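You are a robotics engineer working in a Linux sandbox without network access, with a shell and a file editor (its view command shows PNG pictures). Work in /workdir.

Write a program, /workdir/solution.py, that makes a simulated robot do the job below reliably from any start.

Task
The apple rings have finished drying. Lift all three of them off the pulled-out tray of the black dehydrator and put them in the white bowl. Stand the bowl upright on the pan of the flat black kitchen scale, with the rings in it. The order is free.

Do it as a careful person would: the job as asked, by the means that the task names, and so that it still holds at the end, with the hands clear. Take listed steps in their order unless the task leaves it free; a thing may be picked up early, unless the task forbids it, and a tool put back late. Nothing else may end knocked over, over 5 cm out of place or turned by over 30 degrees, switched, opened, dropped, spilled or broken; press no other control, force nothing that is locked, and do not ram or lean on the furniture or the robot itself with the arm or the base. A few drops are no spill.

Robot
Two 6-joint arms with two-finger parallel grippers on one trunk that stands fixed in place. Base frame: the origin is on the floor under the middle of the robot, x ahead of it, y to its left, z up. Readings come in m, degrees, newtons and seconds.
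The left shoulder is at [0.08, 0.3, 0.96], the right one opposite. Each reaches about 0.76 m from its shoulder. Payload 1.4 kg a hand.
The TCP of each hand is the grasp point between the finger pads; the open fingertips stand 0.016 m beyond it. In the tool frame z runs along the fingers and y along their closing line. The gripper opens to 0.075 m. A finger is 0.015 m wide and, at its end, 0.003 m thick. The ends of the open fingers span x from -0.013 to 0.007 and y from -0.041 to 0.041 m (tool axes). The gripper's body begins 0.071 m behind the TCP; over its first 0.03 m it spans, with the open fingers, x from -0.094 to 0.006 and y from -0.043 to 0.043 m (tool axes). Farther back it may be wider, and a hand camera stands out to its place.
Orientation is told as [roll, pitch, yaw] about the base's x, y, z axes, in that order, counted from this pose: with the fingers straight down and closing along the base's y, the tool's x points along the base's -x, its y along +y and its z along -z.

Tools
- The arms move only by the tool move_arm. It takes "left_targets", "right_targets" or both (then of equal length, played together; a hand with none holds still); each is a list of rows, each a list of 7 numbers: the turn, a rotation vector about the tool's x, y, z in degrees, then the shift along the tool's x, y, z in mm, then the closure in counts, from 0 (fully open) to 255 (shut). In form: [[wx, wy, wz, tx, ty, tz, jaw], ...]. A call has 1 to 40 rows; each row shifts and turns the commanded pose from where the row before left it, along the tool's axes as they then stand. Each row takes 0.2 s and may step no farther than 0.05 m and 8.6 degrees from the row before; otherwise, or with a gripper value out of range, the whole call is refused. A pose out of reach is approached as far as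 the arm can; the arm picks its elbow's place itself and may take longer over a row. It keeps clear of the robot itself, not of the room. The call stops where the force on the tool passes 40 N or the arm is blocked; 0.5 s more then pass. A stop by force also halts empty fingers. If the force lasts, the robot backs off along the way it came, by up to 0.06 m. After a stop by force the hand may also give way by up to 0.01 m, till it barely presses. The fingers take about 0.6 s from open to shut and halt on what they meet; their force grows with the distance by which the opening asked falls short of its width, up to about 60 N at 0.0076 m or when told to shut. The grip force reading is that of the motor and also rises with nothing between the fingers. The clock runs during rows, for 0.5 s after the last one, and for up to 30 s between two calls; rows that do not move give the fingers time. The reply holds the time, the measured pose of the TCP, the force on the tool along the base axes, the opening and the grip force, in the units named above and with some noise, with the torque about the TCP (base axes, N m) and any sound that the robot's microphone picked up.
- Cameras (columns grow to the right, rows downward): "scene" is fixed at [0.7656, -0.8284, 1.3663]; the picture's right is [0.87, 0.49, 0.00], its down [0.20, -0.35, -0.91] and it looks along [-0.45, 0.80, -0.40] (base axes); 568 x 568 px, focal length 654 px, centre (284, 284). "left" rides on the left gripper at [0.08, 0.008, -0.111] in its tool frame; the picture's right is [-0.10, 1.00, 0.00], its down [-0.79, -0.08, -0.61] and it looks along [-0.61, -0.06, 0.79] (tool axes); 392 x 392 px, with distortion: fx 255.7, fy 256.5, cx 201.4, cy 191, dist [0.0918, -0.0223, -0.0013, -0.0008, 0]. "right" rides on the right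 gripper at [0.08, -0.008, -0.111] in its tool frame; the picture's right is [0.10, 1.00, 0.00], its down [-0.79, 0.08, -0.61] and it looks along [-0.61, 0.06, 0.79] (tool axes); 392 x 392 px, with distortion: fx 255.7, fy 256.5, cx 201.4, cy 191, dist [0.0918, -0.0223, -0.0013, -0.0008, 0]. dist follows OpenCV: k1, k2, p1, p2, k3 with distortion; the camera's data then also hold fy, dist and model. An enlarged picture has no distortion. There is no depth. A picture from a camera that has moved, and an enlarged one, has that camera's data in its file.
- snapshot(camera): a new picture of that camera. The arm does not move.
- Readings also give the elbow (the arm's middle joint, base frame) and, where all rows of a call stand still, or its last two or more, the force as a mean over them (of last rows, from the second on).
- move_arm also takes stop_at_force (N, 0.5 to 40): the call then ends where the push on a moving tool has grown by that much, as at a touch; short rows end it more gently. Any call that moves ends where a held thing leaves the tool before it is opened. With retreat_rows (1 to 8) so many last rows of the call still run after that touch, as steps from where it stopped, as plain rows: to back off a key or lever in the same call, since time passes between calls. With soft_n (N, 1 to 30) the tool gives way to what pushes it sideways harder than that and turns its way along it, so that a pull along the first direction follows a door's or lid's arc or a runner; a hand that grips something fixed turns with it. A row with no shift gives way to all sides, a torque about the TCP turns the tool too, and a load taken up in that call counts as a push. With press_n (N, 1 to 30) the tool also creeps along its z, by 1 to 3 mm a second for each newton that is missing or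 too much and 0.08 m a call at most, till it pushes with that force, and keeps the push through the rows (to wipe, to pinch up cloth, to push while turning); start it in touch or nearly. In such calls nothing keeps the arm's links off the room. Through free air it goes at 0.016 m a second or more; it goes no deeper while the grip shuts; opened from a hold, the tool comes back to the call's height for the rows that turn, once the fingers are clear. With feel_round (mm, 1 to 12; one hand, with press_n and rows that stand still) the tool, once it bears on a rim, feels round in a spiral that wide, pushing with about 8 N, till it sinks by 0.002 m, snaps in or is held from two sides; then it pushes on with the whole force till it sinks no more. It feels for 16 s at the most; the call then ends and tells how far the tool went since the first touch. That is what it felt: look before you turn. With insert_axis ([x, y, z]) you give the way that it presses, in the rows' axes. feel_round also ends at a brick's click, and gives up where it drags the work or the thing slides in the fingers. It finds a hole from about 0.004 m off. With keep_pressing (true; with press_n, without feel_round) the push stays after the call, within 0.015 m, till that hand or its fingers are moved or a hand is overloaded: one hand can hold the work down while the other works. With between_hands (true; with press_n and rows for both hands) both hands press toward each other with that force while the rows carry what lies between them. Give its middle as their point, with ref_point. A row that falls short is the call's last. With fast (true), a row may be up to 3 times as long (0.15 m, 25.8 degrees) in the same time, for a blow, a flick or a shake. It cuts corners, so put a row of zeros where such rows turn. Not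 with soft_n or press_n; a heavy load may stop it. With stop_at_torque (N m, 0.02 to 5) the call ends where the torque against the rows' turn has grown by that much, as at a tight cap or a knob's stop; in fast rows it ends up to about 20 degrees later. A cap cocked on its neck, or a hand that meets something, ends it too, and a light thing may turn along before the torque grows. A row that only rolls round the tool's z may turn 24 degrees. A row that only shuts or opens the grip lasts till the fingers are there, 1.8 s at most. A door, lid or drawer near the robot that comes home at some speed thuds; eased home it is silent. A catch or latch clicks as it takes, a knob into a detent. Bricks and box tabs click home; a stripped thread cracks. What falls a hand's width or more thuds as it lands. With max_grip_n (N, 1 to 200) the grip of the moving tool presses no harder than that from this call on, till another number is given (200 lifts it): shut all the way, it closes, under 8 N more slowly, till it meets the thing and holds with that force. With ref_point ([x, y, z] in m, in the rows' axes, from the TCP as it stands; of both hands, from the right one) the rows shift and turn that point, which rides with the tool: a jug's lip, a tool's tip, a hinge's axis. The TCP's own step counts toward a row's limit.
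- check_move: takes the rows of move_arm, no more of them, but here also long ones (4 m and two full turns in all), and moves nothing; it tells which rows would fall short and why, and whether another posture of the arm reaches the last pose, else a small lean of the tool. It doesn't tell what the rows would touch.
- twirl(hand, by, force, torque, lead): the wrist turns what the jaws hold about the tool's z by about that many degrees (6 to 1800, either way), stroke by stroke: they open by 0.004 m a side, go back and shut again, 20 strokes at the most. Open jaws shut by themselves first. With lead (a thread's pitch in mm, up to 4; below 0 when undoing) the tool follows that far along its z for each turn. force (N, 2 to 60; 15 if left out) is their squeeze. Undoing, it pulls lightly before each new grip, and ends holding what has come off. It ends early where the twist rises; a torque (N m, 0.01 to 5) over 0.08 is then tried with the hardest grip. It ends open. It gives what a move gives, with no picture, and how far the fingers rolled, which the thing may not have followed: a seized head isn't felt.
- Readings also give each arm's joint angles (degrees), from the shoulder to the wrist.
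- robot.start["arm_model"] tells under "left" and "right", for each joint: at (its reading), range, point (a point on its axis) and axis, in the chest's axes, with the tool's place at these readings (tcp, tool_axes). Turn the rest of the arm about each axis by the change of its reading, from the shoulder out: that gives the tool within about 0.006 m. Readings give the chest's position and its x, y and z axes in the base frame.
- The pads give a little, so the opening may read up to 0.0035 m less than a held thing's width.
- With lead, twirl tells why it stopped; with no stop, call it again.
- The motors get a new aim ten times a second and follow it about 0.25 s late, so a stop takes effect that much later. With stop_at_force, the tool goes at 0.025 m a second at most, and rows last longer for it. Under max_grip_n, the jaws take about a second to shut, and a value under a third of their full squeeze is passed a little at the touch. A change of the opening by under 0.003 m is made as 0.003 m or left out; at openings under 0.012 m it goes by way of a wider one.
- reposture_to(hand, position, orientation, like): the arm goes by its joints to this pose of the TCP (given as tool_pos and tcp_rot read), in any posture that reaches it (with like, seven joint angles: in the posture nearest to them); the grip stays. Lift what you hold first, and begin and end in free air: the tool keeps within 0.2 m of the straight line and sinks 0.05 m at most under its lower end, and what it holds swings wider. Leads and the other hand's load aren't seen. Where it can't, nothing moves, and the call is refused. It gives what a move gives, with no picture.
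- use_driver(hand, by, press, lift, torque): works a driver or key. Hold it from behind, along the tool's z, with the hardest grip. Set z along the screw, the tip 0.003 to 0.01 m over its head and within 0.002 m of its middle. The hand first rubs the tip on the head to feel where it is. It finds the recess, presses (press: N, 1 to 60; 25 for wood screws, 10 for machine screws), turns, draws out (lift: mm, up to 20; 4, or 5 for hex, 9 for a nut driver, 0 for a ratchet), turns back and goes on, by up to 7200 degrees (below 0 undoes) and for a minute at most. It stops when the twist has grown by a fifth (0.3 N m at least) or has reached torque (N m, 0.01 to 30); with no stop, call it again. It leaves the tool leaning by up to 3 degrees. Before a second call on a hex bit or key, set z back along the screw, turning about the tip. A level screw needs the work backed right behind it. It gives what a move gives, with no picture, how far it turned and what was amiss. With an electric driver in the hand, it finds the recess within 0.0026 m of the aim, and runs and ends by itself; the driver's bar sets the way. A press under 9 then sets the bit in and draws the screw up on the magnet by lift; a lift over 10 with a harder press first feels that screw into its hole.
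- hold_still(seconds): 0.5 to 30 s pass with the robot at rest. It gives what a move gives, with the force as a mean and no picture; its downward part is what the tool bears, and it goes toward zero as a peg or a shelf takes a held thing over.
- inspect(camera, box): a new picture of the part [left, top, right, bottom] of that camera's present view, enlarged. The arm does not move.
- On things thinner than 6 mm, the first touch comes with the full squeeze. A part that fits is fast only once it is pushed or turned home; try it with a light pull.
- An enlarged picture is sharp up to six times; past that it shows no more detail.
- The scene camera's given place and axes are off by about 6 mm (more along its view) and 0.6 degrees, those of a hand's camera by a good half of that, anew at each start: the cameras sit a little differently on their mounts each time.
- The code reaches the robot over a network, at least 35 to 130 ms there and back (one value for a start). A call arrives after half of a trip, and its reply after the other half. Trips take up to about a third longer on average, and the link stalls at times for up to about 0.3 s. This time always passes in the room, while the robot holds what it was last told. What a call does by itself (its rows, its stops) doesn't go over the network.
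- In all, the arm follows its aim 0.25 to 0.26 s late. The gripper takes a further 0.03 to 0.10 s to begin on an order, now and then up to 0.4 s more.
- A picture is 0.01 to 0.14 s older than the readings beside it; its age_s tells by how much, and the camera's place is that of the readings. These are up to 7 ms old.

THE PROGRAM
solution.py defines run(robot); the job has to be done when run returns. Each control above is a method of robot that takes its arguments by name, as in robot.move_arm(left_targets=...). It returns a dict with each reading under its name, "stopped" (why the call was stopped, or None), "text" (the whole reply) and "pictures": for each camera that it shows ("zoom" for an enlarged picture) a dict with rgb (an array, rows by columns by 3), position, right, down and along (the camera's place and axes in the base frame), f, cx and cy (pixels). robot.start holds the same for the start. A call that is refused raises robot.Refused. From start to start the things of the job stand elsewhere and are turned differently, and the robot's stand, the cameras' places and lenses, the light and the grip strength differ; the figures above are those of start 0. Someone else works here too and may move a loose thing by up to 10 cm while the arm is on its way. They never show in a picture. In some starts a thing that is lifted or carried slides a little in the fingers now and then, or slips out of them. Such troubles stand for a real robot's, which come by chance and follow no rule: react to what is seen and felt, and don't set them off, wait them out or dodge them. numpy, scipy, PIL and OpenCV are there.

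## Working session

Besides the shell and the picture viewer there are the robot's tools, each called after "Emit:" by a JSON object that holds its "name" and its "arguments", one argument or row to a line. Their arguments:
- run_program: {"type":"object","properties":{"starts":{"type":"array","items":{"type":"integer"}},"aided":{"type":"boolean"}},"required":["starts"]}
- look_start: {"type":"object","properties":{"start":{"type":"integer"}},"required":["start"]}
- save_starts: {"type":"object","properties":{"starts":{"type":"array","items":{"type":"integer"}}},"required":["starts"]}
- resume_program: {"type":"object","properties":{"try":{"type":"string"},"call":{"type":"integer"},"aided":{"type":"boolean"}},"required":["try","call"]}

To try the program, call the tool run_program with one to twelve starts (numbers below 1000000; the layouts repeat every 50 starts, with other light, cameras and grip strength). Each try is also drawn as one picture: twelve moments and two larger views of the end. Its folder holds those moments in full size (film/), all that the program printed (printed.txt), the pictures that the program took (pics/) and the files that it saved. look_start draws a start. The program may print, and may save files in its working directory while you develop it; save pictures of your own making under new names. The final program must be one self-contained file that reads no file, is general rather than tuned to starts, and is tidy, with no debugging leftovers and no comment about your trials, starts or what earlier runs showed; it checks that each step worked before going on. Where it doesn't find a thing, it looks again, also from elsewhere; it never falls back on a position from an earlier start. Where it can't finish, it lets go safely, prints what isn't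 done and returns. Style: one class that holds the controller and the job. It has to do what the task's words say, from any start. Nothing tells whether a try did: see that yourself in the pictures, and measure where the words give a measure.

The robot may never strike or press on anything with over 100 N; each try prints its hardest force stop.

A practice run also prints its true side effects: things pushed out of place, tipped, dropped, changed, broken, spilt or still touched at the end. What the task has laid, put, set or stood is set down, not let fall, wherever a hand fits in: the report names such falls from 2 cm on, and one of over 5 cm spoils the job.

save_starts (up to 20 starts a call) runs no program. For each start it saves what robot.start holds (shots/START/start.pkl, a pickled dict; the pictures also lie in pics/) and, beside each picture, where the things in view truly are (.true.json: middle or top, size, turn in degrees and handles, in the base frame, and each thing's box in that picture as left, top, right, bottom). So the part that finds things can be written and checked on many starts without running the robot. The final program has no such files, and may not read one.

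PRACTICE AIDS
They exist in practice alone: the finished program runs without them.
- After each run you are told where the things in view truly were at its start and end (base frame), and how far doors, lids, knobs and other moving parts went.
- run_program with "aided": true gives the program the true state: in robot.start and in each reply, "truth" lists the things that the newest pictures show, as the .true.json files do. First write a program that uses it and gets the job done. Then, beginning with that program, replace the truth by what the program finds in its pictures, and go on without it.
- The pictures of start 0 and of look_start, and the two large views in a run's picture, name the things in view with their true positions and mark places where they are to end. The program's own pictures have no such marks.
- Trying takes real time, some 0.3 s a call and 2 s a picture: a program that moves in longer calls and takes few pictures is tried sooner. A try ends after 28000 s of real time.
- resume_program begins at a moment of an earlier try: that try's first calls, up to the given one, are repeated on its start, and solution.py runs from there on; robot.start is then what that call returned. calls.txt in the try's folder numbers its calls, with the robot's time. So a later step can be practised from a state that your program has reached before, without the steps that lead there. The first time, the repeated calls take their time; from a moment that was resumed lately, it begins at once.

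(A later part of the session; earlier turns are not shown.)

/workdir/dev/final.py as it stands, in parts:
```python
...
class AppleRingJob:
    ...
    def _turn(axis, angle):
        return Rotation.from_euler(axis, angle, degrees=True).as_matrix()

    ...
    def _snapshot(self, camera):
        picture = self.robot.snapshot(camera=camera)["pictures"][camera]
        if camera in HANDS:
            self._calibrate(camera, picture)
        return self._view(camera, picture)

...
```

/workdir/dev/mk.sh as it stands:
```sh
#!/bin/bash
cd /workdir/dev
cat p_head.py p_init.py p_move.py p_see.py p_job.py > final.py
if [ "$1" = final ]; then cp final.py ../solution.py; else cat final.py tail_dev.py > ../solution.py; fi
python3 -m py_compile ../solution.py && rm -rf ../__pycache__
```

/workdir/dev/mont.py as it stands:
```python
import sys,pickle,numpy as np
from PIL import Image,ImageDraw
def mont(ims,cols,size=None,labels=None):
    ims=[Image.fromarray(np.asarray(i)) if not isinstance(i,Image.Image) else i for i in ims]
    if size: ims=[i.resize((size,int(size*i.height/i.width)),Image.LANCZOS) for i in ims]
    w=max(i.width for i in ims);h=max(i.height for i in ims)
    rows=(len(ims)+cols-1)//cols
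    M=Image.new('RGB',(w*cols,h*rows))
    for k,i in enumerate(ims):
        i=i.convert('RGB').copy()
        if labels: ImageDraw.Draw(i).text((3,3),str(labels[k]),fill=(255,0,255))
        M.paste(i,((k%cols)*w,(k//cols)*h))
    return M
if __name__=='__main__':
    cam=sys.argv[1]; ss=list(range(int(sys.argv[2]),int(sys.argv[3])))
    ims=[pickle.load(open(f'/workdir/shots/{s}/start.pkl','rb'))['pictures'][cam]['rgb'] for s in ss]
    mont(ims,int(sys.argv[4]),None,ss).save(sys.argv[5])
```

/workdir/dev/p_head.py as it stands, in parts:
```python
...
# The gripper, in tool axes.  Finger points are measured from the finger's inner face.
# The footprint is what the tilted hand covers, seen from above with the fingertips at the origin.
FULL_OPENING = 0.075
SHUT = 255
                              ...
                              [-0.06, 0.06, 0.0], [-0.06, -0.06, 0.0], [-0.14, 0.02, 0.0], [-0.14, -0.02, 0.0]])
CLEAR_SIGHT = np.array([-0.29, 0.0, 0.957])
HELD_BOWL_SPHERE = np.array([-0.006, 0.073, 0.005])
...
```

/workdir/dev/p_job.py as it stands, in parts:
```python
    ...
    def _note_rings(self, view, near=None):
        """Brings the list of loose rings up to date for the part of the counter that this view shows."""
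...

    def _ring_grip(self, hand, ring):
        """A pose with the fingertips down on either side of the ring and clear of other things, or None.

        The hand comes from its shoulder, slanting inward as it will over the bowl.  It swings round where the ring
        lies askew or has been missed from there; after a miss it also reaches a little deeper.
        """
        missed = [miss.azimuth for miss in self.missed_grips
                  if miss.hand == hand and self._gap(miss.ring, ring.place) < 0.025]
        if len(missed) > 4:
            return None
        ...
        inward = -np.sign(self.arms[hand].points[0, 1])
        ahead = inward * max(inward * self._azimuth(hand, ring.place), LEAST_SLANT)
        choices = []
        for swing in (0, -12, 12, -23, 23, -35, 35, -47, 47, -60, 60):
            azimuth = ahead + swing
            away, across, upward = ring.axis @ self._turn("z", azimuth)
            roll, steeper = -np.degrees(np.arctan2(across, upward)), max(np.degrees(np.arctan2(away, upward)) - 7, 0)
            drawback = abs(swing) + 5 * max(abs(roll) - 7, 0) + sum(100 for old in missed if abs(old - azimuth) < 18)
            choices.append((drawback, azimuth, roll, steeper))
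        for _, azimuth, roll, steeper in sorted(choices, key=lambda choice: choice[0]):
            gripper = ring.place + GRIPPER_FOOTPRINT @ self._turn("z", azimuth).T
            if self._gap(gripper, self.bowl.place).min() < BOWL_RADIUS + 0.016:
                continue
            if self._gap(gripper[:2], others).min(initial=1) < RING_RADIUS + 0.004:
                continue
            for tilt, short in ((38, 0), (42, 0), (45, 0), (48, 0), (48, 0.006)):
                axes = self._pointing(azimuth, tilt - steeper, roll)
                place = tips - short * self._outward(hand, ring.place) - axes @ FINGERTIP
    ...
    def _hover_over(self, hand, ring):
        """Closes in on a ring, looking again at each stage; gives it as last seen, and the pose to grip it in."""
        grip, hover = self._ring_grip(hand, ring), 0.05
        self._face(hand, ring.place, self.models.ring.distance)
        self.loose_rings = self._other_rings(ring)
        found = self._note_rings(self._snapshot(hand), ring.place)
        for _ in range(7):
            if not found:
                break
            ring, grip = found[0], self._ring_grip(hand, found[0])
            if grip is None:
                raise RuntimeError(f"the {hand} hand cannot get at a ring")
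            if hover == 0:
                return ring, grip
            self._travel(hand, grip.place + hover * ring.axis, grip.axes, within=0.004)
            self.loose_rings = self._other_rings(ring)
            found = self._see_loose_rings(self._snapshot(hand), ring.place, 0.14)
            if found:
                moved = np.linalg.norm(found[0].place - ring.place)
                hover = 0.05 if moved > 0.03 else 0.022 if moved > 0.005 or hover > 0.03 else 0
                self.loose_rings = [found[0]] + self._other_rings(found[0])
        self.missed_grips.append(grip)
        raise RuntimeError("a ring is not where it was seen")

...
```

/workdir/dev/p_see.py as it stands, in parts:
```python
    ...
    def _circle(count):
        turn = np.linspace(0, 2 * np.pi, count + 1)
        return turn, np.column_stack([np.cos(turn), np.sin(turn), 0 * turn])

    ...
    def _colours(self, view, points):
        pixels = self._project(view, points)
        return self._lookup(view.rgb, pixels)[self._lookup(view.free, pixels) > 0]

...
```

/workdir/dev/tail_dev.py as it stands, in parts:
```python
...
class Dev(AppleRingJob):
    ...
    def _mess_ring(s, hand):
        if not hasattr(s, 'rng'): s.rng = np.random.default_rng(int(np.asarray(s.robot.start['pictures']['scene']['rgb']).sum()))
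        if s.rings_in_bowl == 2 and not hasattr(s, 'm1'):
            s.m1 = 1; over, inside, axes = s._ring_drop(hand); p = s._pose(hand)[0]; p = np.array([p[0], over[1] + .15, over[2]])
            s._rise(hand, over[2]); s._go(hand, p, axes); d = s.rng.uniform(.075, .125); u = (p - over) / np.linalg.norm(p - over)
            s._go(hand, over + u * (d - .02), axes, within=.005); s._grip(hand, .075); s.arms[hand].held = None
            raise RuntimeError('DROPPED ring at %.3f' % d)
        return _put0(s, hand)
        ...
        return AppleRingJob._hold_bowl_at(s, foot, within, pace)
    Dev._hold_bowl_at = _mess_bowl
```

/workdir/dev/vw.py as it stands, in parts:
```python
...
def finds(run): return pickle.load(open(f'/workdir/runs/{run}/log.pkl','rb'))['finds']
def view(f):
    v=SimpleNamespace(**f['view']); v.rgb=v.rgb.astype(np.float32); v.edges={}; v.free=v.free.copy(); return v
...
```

```bash
cd /workdir/dev; cat > gr.py <<'E'
import sys,glob,pickle,numpy as np,collections
from vw import *
A=[];B=[]
for d in sorted(glob.glob('/workdir/runs/0[12]*')):
    run=d.split('/')[-1]
    if int(run[:3])<int(sys.argv[1]) or run[:3]=='021': continue
    try: fs=finds(run)
    except Exception as e: continue
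    for f in fs:
        if f['model']!='ring' or f['view']['camera']=='scene': continue
        T=[t for t in f['truth'] if t['name']=='apple ring' and 'centre' in t]
        if not T or not f['fits']: continue
        v=view(f)
        for pose,s in f['fits']:
            dist=np.linalg.norm(pose[:3]-v.origin)
            t=min(T,key=lambda t:np.linalg.norm(np.array(t['centre'])-pose[:3]))
            if np.linalg.norm(np.array(t['centre'])-pose[:3])>0.03 or dist>0.3: continue
            c=J._colours(v,pose[:3]+0.042*J._circle(24)[1])[:,1]
            fc=J._colours(v,pose[:3]+0.021*J._circle(24)[1])[:,1]
            if not len(c): continue
            r=(run,f['n'],t['centre'],*np.percentile(c,[10,30,50,65,80]),np.median(fc))
            (A if abs(t['centre'][2]-0.931)<.0015 and t['centre'][1]>0.03 else B if t['centre'][2]<0.926 and (t['centre'][2]<.915 or (t.get('tilt') or 0)>8) else []).append(r)
for nm,X in (('tray',A),('counter',B)):
    M=np.array([x[3:] for x in X]); print(nm,len(X)); print(np.percentile(M,[0,1,10,50,90,99,100],axis=0))
print(*[x for x in sorted(B,key=lambda x:x[6])[:12]],sep='\n')
E
python3 gr.py 14 | sed 's/np.float..//g'
```

```text
tray 2185
[[  0.3   2.9   8.    8.8  14.6 112. ]
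 [  6.8  15.   21.   25.5  30.4 162. ]
 [ 15.2  23.4  30.   35.   40.8 203. ]
 [ 29.   37.2  44.   49.6  57.  245. ]
 [ 47.4  55.   61.3  67.   77.2 255. ]
 [ 61.4  69.6  77.2  85.2 102.4 255. ]
 [ 86.   93.  103.  109.5 235.  255. ]]
counter 89
[[ 18.8  40.4  58.   69.  108.8 104. ]
 [ 21.1  43.6  62.4  70.8 117.6 111. ]
 [ 32.3  62.7  80.8 104.  136.4 165.4]
 [ 72.  110.  129.  144.8 156.8 217. ]
 [ 90.  129.2 149.  166.9 177.7 247.2]
 [105.4 144.7 166.1 186.9 218.3 255. ]
 [108.3 158.8 167.  232.8 244.2 255. ]]
('015_start80', 81, [0.507, 0.023, 0.913], (32.4), (45.0), (58.0), (69.0), (108.80000000000007), (112.0))
('015_start80', 79, [0.507, 0.023, 0.913], (23.0), (40.39999999999999), (63.0), (71.0), (121.40000000000006), (126.0))
('015_start80', 89, [0.507, 0.023, 0.913], (33.8), (46.8), (66.0), (77.0), (118.80000000000005), (121.0))
('015_start80', 121, [0.507, 0.023, 0.913], (30.8), (51.2), (66.0), (84.20000000000002), (154.20000000000005), (104.0))
('015_start80', 118, [0.507, 0.023, 0.913], (38.2), (62.8), (81.0), (96.40000000000002), (143.40000000000003), (163.0))
('015_start80', 103, [0.507, 0.023, 0.913], (38.2), (66.2), (80.0), (96.60000000000002), (138.8), (157.0))
('015_start80', 151, [0.507, 0.023, 0.913], (37.8), (61.599999999999994), (81.0), (97.20000000000002), (145.4), (160.0))
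('015_start80', 136, [0.507, 0.023, 0.913], (39.8), (74.0), (86.0), (103.00000000000003), (151.20000000000005), (176.0))
('015_start80', 148, [0.507, 0.023, 0.913], (42.0), (65.2), (81.0), (104.00000000000001), (145.20000000000002), (163.0))
('015_start80', 100, [0.507, 0.023, 0.913], (42.0), (71.2), (86.0), (104.00000000000003), (152.00000000000003), (166.0))
('015_start80', 159, [0.507, 0.023, 0.913], (21.8), (53.79999999999998), (75.0), (105.60000000000002), (143.00000000000003), (163.0))
('015_start80', 98, [0.507, 0.023, 0.913], (18.8), (64.39999999999999), (77.0), (106.80000000000004), (144.8), (166.0))
```

```bash
cd /workdir/dev; python3 - <<'E'
def sub(f,a,b):
    s=open(f).read(); assert s.count(a)==1,(f,a); open(f,'w').write(s.replace(a,b))
sub('p_head.py','''CLEAR_SIGHT =''','''FINGER_SHAFTS = np.array([[x, y, 0.016] for x in (-0.01, 0.0, 0.01) for y in (-0.048, -0.038, 0.038, 0.048)])
CLEAR_SIGHT =''')
sub('p_head.py','''# The footprint is what the tilted hand covers, seen from above with the fingertips at the origin.
''','''# Footprint and shafts are what the tilted hand and its fingers cover from above, with the fingertips at the origin.
''')
sub('p_job.py','''    def _ring_grip(self, hand, ring):
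''','''    def _overhung(self, ring, azimuth):
        """For a ring on the light counter: the share of the fingers' way down in which the dark tray shows."""
        face, ground = (np.median(self._colours(ring.view, ring.place + radius * self._circle(24)[1])[:, 1])
                        for radius in (0.021, 0.042))
        shafts = self._colours(ring.view, ring.place + FINGER_SHAFTS @ self._turn("z", azimuth).T)
        return np.sum(shafts[:, 1] < 0.6 * ground) / len(FINGER_SHAFTS) if ground > 0.45 * face else 0.0

    def _ring_grip(self, hand, ring):
''')
E
./mk.sh; cat > oh.py <<'E'
import sys,glob,pickle,numpy as np,collections
from vw import *
n=0;m=0
for d in sorted(glob.glob('/workdir/runs/0[12]*')):
    run=d.split('/')[-1]
    if int(run[:3])<14 or run[:3]=='021': continue
    try: fs=finds(run)
    except Exception as e: continue
    for f in fs:
        if f['model']!='ring' or f['view']['camera']=='scene': continue
        T=[t for t in f['truth'] if t['name']=='apple ring' and 'centre' in t]
        if not T or not f['fits']: continue
        v=view(f)
        for pose,s in f['fits']:
            dist=np.linalg.norm(pose[:3]-v.origin)
            t=min(T,key=lambda t:np.linalg.norm(np.array(t['centre'])-pose[:3]))
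            if np.linalg.norm(np.array(t['centre'])-pose[:3])>0.03 or dist>0.3: continue
            r=SimpleNamespace(view=v,place=pose[:3]); sg=1 if v.camera=='right' else -1
            o=np.array([J._overhung(r,sg*a) for a in range(-20,101,15)])
            n+=1
            if o.any() and t['centre'][1]>-0.075: print(run,f['n'],v.camera[0],t['centre'],t.get('tilt'),'d%.2f'%dist,np.int32(o*12+.5))
print(n)
E
python3 oh.py | cut -c1-120 | tail -75
```

```text
015_start75 163 l [0.537, -0.024, 0.913] 0 d0.29 [5 6 6 6 5 2 0 0 1]
015_start75 166 r [0.537, -0.024, 0.913] 0 d0.25 [6 6 6 6 5 3 2 1 4]
015_start75 170 r [0.537, -0.024, 0.913] 0 d0.17 [6 6 6 6 4 2 1 1 3]
015_start75 172 r [0.537, -0.024, 0.913] 0 d0.16 [7 5 3 4 5 4 2 0 2]
015_start75 181 r [0.537, -0.024, 0.913] 0 d0.26 [6 6 6 6 5 3 2 1 3]
015_start75 185 r [0.537, -0.024, 0.913] 0 d0.17 [6 5 2 3 3 0 0 0 2]
015_start75 187 r [0.537, -0.024, 0.913] 0 d0.16 [3 0 0 2 0 1 0 0 2]
015_start79 219 r [0.511, -0.07, 0.925] 156 d0.27 [6 6 6 5 3 1 0 0 1]
015_start79 224 r [0.511, -0.07, 0.925] 156 d0.18 [6 6 6 5 3 1 0 2 4]
015_start79 227 r [0.511, -0.07, 0.925] 156 d0.16 [7 5 3 2 2 2 4 4 6]
015_start80 79 l [0.507, 0.023, 0.913] 180 d0.29 [5 5 5 5 1 0 0 0 0]
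015_start80 81 l [0.507, 0.023, 0.913] 180 d0.26 [4 3 5 3 2 0 0 0 0]
015_start80 89 l [0.507, 0.023, 0.913] 180 d0.18 [4 4 4 2 1 0 0 0 2]
015_start80 98 l [0.507, 0.023, 0.913] 180 d0.29 [5 6 6 5 3 1 0 0 0]
015_start80 100 l [0.507, 0.023, 0.913] 180 d0.27 [6 5 6 6 4 2 0 0 0]
015_start80 103 l [0.507, 0.023, 0.913] 180 d0.17 [8 2 5 2 1 0 0 0 0]
015_start80 115 l [0.507, 0.023, 0.913] 180 d0.26 [6 6 6 6 5 2 0 0 0]
015_start80 118 l [0.507, 0.023, 0.913] 180 d0.17 [4 7 4 2 1 0 0 0 0]
015_start80 121 l [0.507, 0.023, 0.913] 180 d0.16 [2 3 3 2 1 0 0 0 0]
015_start80 133 l [0.507, 0.023, 0.913] 180 d0.26 [6 6 6 6 4 2 0 0 0]
015_start80 136 l [0.507, 0.023, 0.913] 180 d0.17 [8 6 5 2 1 0 0 0 0]
015_start80 148 l [0.507, 0.023, 0.913] 180 d0.26 [5 6 6 6 3 2 0 0 0]
015_start80 151 l [0.507, 0.023, 0.913] 180 d0.17 [6 6 5 2 0 0 0 0 0]
015_start80 159 l [0.507, 0.023, 0.913] 180 d0.29 [5 6 6 5 3 1 0 0 0]
015_start80 220 l [0.507, 0.023, 0.913] 180 d0.25 [5 6 5 5 3 1 0 0 0]
015_start80 223 r [0.507, 0.023, 0.913] 180 d0.27 [7 6 6 6 6 5 3 1 1]
015_start80 229 r [0.507, 0.023, 0.913] 180 d0.17 [7 6 6 6 6 3 4 2 3]
015_start80 232 r [0.507, 0.023, 0.913] 180 d0.16 [6 4 4 2 4 4 4 2 4]
015_start80 243 r [0.507, 0.023, 0.913] 180 d0.26 [6 6 6 6 6 5 2 1 1]
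015_start80 247 r [0.507, 0.023, 0.913] 180 d0.16 [6 4 2 3 3 2 1 0 2]
015_start80 250 r [0.507, 0.023, 0.913] 180 d0.16 [2 3 1 2 2 3 2 1 2]
016_start84 39 l [0.525, 0.06, 0.931] 1 d0.21 [0 0 0 0 1 2 2 1 0]
016_start84 138 l [0.556, -0.033, 0.913] 0 d0.27 [4 6 5 4 1 0 0 1 2]
016_start84 141 r [0.556, -0.033, 0.913] 0 d0.27 [6 6 6 6 5 4 1 0 2]
016_start84 145 r [0.556, -0.033, 0.913] 0 d0.17 [6 6 6 6 5 3 1 2 1]
016_start84 148 r [0.556, -0.033, 0.913] 0 d0.16 [6 5 4 5 6 4 2 2 2]
016_start84 160 r [0.556, -0.033, 0.913] 0 d0.27 [7 6 6 5 5 2 1 1 1]
016_start84 169 r [0.556, -0.033, 0.913] 0 d0.17 [7 7 4 5 5 3 1 0 0]
016_start84 172 r [0.556, -0.033, 0.913] 0 d0.15 [6 4 4 1 2 1 2 0 0]
019_start103 157 l [0.505, -0.019, 0.926] 25 d0.28 [6 6 5 5 3 1 0 0 2]
019_start103 160 r [0.505, -0.019, 0.926] 25 d0.26 [6 6 6 6 6 6 6 4 5]
019_start103 171 r [0.505, -0.019, 0.926] 25 d0.19 [7 6 6 5 6 5 3 6 5]
019_start103 175 r [0.505, -0.019, 0.926] 25 d0.16 [6 7 6 6 5 3 4 2 4]
019_start84 83 l [0.601, -0.032, 0.913] 0 d0.26 [4 6 5 4 1 0 0 0 0]
019_start84 118 l [0.601, -0.032, 0.913] 0 d0.29 [3 3 3 2 1 0 0 0 0]
019_start84 121 r [0.601, -0.032, 0.913] 0 d0.28 [6 6 6 5 4 2 0 3 4]
019_start84 134 r [0.601, -0.032, 0.913] 0 d0.17 [6 6 6 6 4 3 1 4 4]
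019_start84 136 r [0.601, -0.032, 0.913] 0 d0.15 [6 3 3 3 5 5 3 6 7]
023_start239 162 r [0.456, -0.053, 0.933] 0 d0.24 [1 2 3 1 0 0 2 3 3]
024_start129 170 l [0.521, -0.056, 0.93] 34 d0.26 [6 6 6 6 5 5 2 0 1]
024_start129 173 r [0.521, -0.056, 0.93] 34 d0.25 [6 6 6 5 3 1 1 3 4]
024_start129 182 r [0.521, -0.056, 0.93] 34 d0.18 [7 7 4 5 5 6 6 6 6]
024_start129 184 r [0.521, -0.056, 0.93] 34 d0.16 [4 4 3 2 2 2 3 4 4]
025_start267 114 r [0.49, -0.033, 0.933] 0 d0.26 [3 1 2 0 0 0 1 2 3]
025_start267 118 r [0.49, -0.033, 0.933] 0 d0.28 [0 0 0 1 1 3 2 1 1]
026_start275 161 l [0.537, -0.024, 0.925] 158 d0.27 [6 6 6 4 3 1 0 1 2]
026_start275 164 r [0.537, -0.024, 0.925] 158 d0.25 [6 6 6 6 6 5 3 1 2]
026_start275 167 r [0.537, -0.024, 0.925] 158 d0.17 [6 6 6 5 3 1 2 4 6]
026_start275 169 r [0.537, -0.024, 0.925] 158 d0.15 [7 7 7 4 3 3 2 2 2]
026_start275 185 r [0.526, -0.03, 0.913] 180 d0.26 [6 6 5 2 0 0 0 0 0]
026_start275 189 r [0.526, -0.03, 0.913] 180 d0.17 [6 6 6 4 2 0 0 0 0]
026_start275 191 r [0.526, -0.03, 0.913] 180 d0.15 [6 5 4 4 4 1 0 0 0]
026_start275 203 r [0.551, -0.016, 0.913] 180 d0.28 [6 6 6 6 6 5 3 2 2]
026_start275 207 r [0.551, -0.016, 0.913] 180 d0.17 [6 6 6 6 6 5 3 1 4]
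026_start275 209 r [0.551, -0.016, 0.913] 180 d0.15 [7 5 2 4 5 6 4 5 4]
026_start275 221 r [0.551, -0.016, 0.913] 180 d0.26 [6 6 6 6 6 5 2 1 2]
026_start275 225 r [0.551, -0.016, 0.913] 180 d0.17 [6 6 6 6 6 5 4 1 2]
026_start275 227 r [0.551, -0.016, 0.913] 180 d0.15 [3 4 4 6 6 5 3 1 2]
026_start275 239 r [0.551, -0.016, 0.913] 180 d0.26 [6 6 6 6 6 5 3 1 3]
026_start275 242 r [0.551, -0.016, 0.913] 180 d0.16 [8 6 6 6 5 4 2 4 4]
026_start275 244 r [0.551, -0.016, 0.913] 180 d0.15 [6 6 6 4 2 2 3 3 6]
026_start275 257 r [0.551, -0.016, 0.913] 180 d0.26 [6 6 6 6 6 5 3 3 3]
026_start275 266 r [0.551, -0.016, 0.913] 180 d0.19 [6 6 6 6 6 5 2 0 2]
026_start275 269 r [0.551, -0.016, 0.913] 180 d0.15 [1 3 5 6 6 4 2 0 2]
2390
```

```bash
cd /workdir/dev; python3 - <<'E'
def sub(f,a,b):
    s=open(f).read(); assert s.count(a)==1,(f,a); open(f,'w').write(s.replace(a,b))
sub('p_job.py','''    def _ring_grip(self, hand, ring):
        """A pose with the fingertips down on either side of the ring and clear of other things, or None.

        The hand comes from its shoulder, slanting inward as it will over the bowl.  It swings round where the ring
        lies askew or has been missed from there; after a miss it also reaches a little deeper.
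''','''    def _ring_grip(self, hand, ring, from_above=None):
        """A pose with the fingertips down on either side of the ring and clear of other things, or None.

        The hand comes from its shoulder, slanting inward as it will over the bowl.  It swings round where the ring
        lies askew, was seen from above to lie by the tray's edge, or has been missed; after a miss it reaches deeper.
''')
sub('p_job.py','''            choices.append((drawback, azimuth, roll, steeper))
''','''            drawback += 180 * self._overhung(from_above, azimuth) if from_above else 0
            choices.append((drawback, azimuth, roll, steeper))
''')
sub('p_job.py','''        found = self._note_rings(self._snapshot(hand), ring.place)
''','''        found = from_above = self._note_rings(self._snapshot(hand), ring.place)
''')
sub('p_job.py','''self._ring_grip(hand, found[0])
''','''self._ring_grip(hand, found[0], from_above[0])
''')
E
./mk.sh; awk 'length>120' final.py; grep -n "MESS" ../solution.py
```

```text
1229:MESS = False
1230:if MESS:
```

```bash
cd /workdir/dev; python3 - <<'E'
import numpy as np
from PIL import Image
h=int(np.asarray(Image.open('/workdir/runs/026_start275/pics/000_scene.png').convert('RGB')).astype(np.int64).sum()); print(h)
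s=open('tail_dev.py').read()
s=s.replace("MESS = False","MESS = True").replace("if s.rings_in_bowl == 2 and not hasattr(s, 'm1'):","if s.rings_in_bowl == 1 and not hasattr(s, 'm1') and abs(int(np.asarray(s.robot.start['pictures']['scene']['rgb']).astype(np.int64).sum()) - %d) > 20000:"%h).replace("s.rng.uniform(.075, .125)","s.rng.uniform(.078, .105)").replace("    Dev._hold_bowl_at = _mess_bowl","")
open('tail_dev.py','w').write(s)
E
./mk.sh; tail -18 ../solution.py | cut -c1-160
```

```text
114220617
MESS = True
if MESS:
    def _mess_ring(s, hand):
        if not hasattr(s, 'rng'): s.rng = np.random.default_rng(int(np.asarray(s.robot.start['pictures']['scene']['rgb']).sum()))
        if s.rings_in_bowl == 1 and not hasattr(s, 'm1') and abs(int(np.asarray(s.robot.start['pictures']['scene']['rgb']).astype(np.int64).sum()) - 114220617) 
            s.m1 = 1; over, inside, axes = s._ring_drop(hand); p = s._pose(hand)[0]; p = np.array([p[0], over[1] + .15, over[2]])
            s._rise(hand, over[2]); s._go(hand, p, axes); d = s.rng.uniform(.078, .105); u = (p - over) / np.linalg.norm(p - over)
            s._go(hand, over + u * (d - .02), axes, within=.005); s._grip(hand, .075); s.arms[hand].held = None
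            raise RuntimeError('DROPPED ring at %.3f' % d)
        return _put0(s, hand)
    _put0 = Dev._put_ring; Dev._put_ring = _mess_ring
    def _mess_bowl(s, foot, within, pace):
        if s.rings_in_bowl >= 2 and not hasattr(s, 'm2') and s._gap(foot, s.bowl.place) > .1 and hasattr(s, 'rng'):
            s.m2 = 1; d = s.rng.uniform(.085, .115); f = foot + (np.r_[s.bowl.place[:2], foot[2]] - foot) * d / abs(foot[1] - s.bowl.place[1])
            AppleRingJob._hold_bowl_at(s, f, within, pace); s._grip('right', .04); s.arms['right'].held = None
            raise RuntimeError('DROPPED bowl at %.3f' % d)
        return AppleRingJob._hold_bowl_at(s, foot, within, pace)
```

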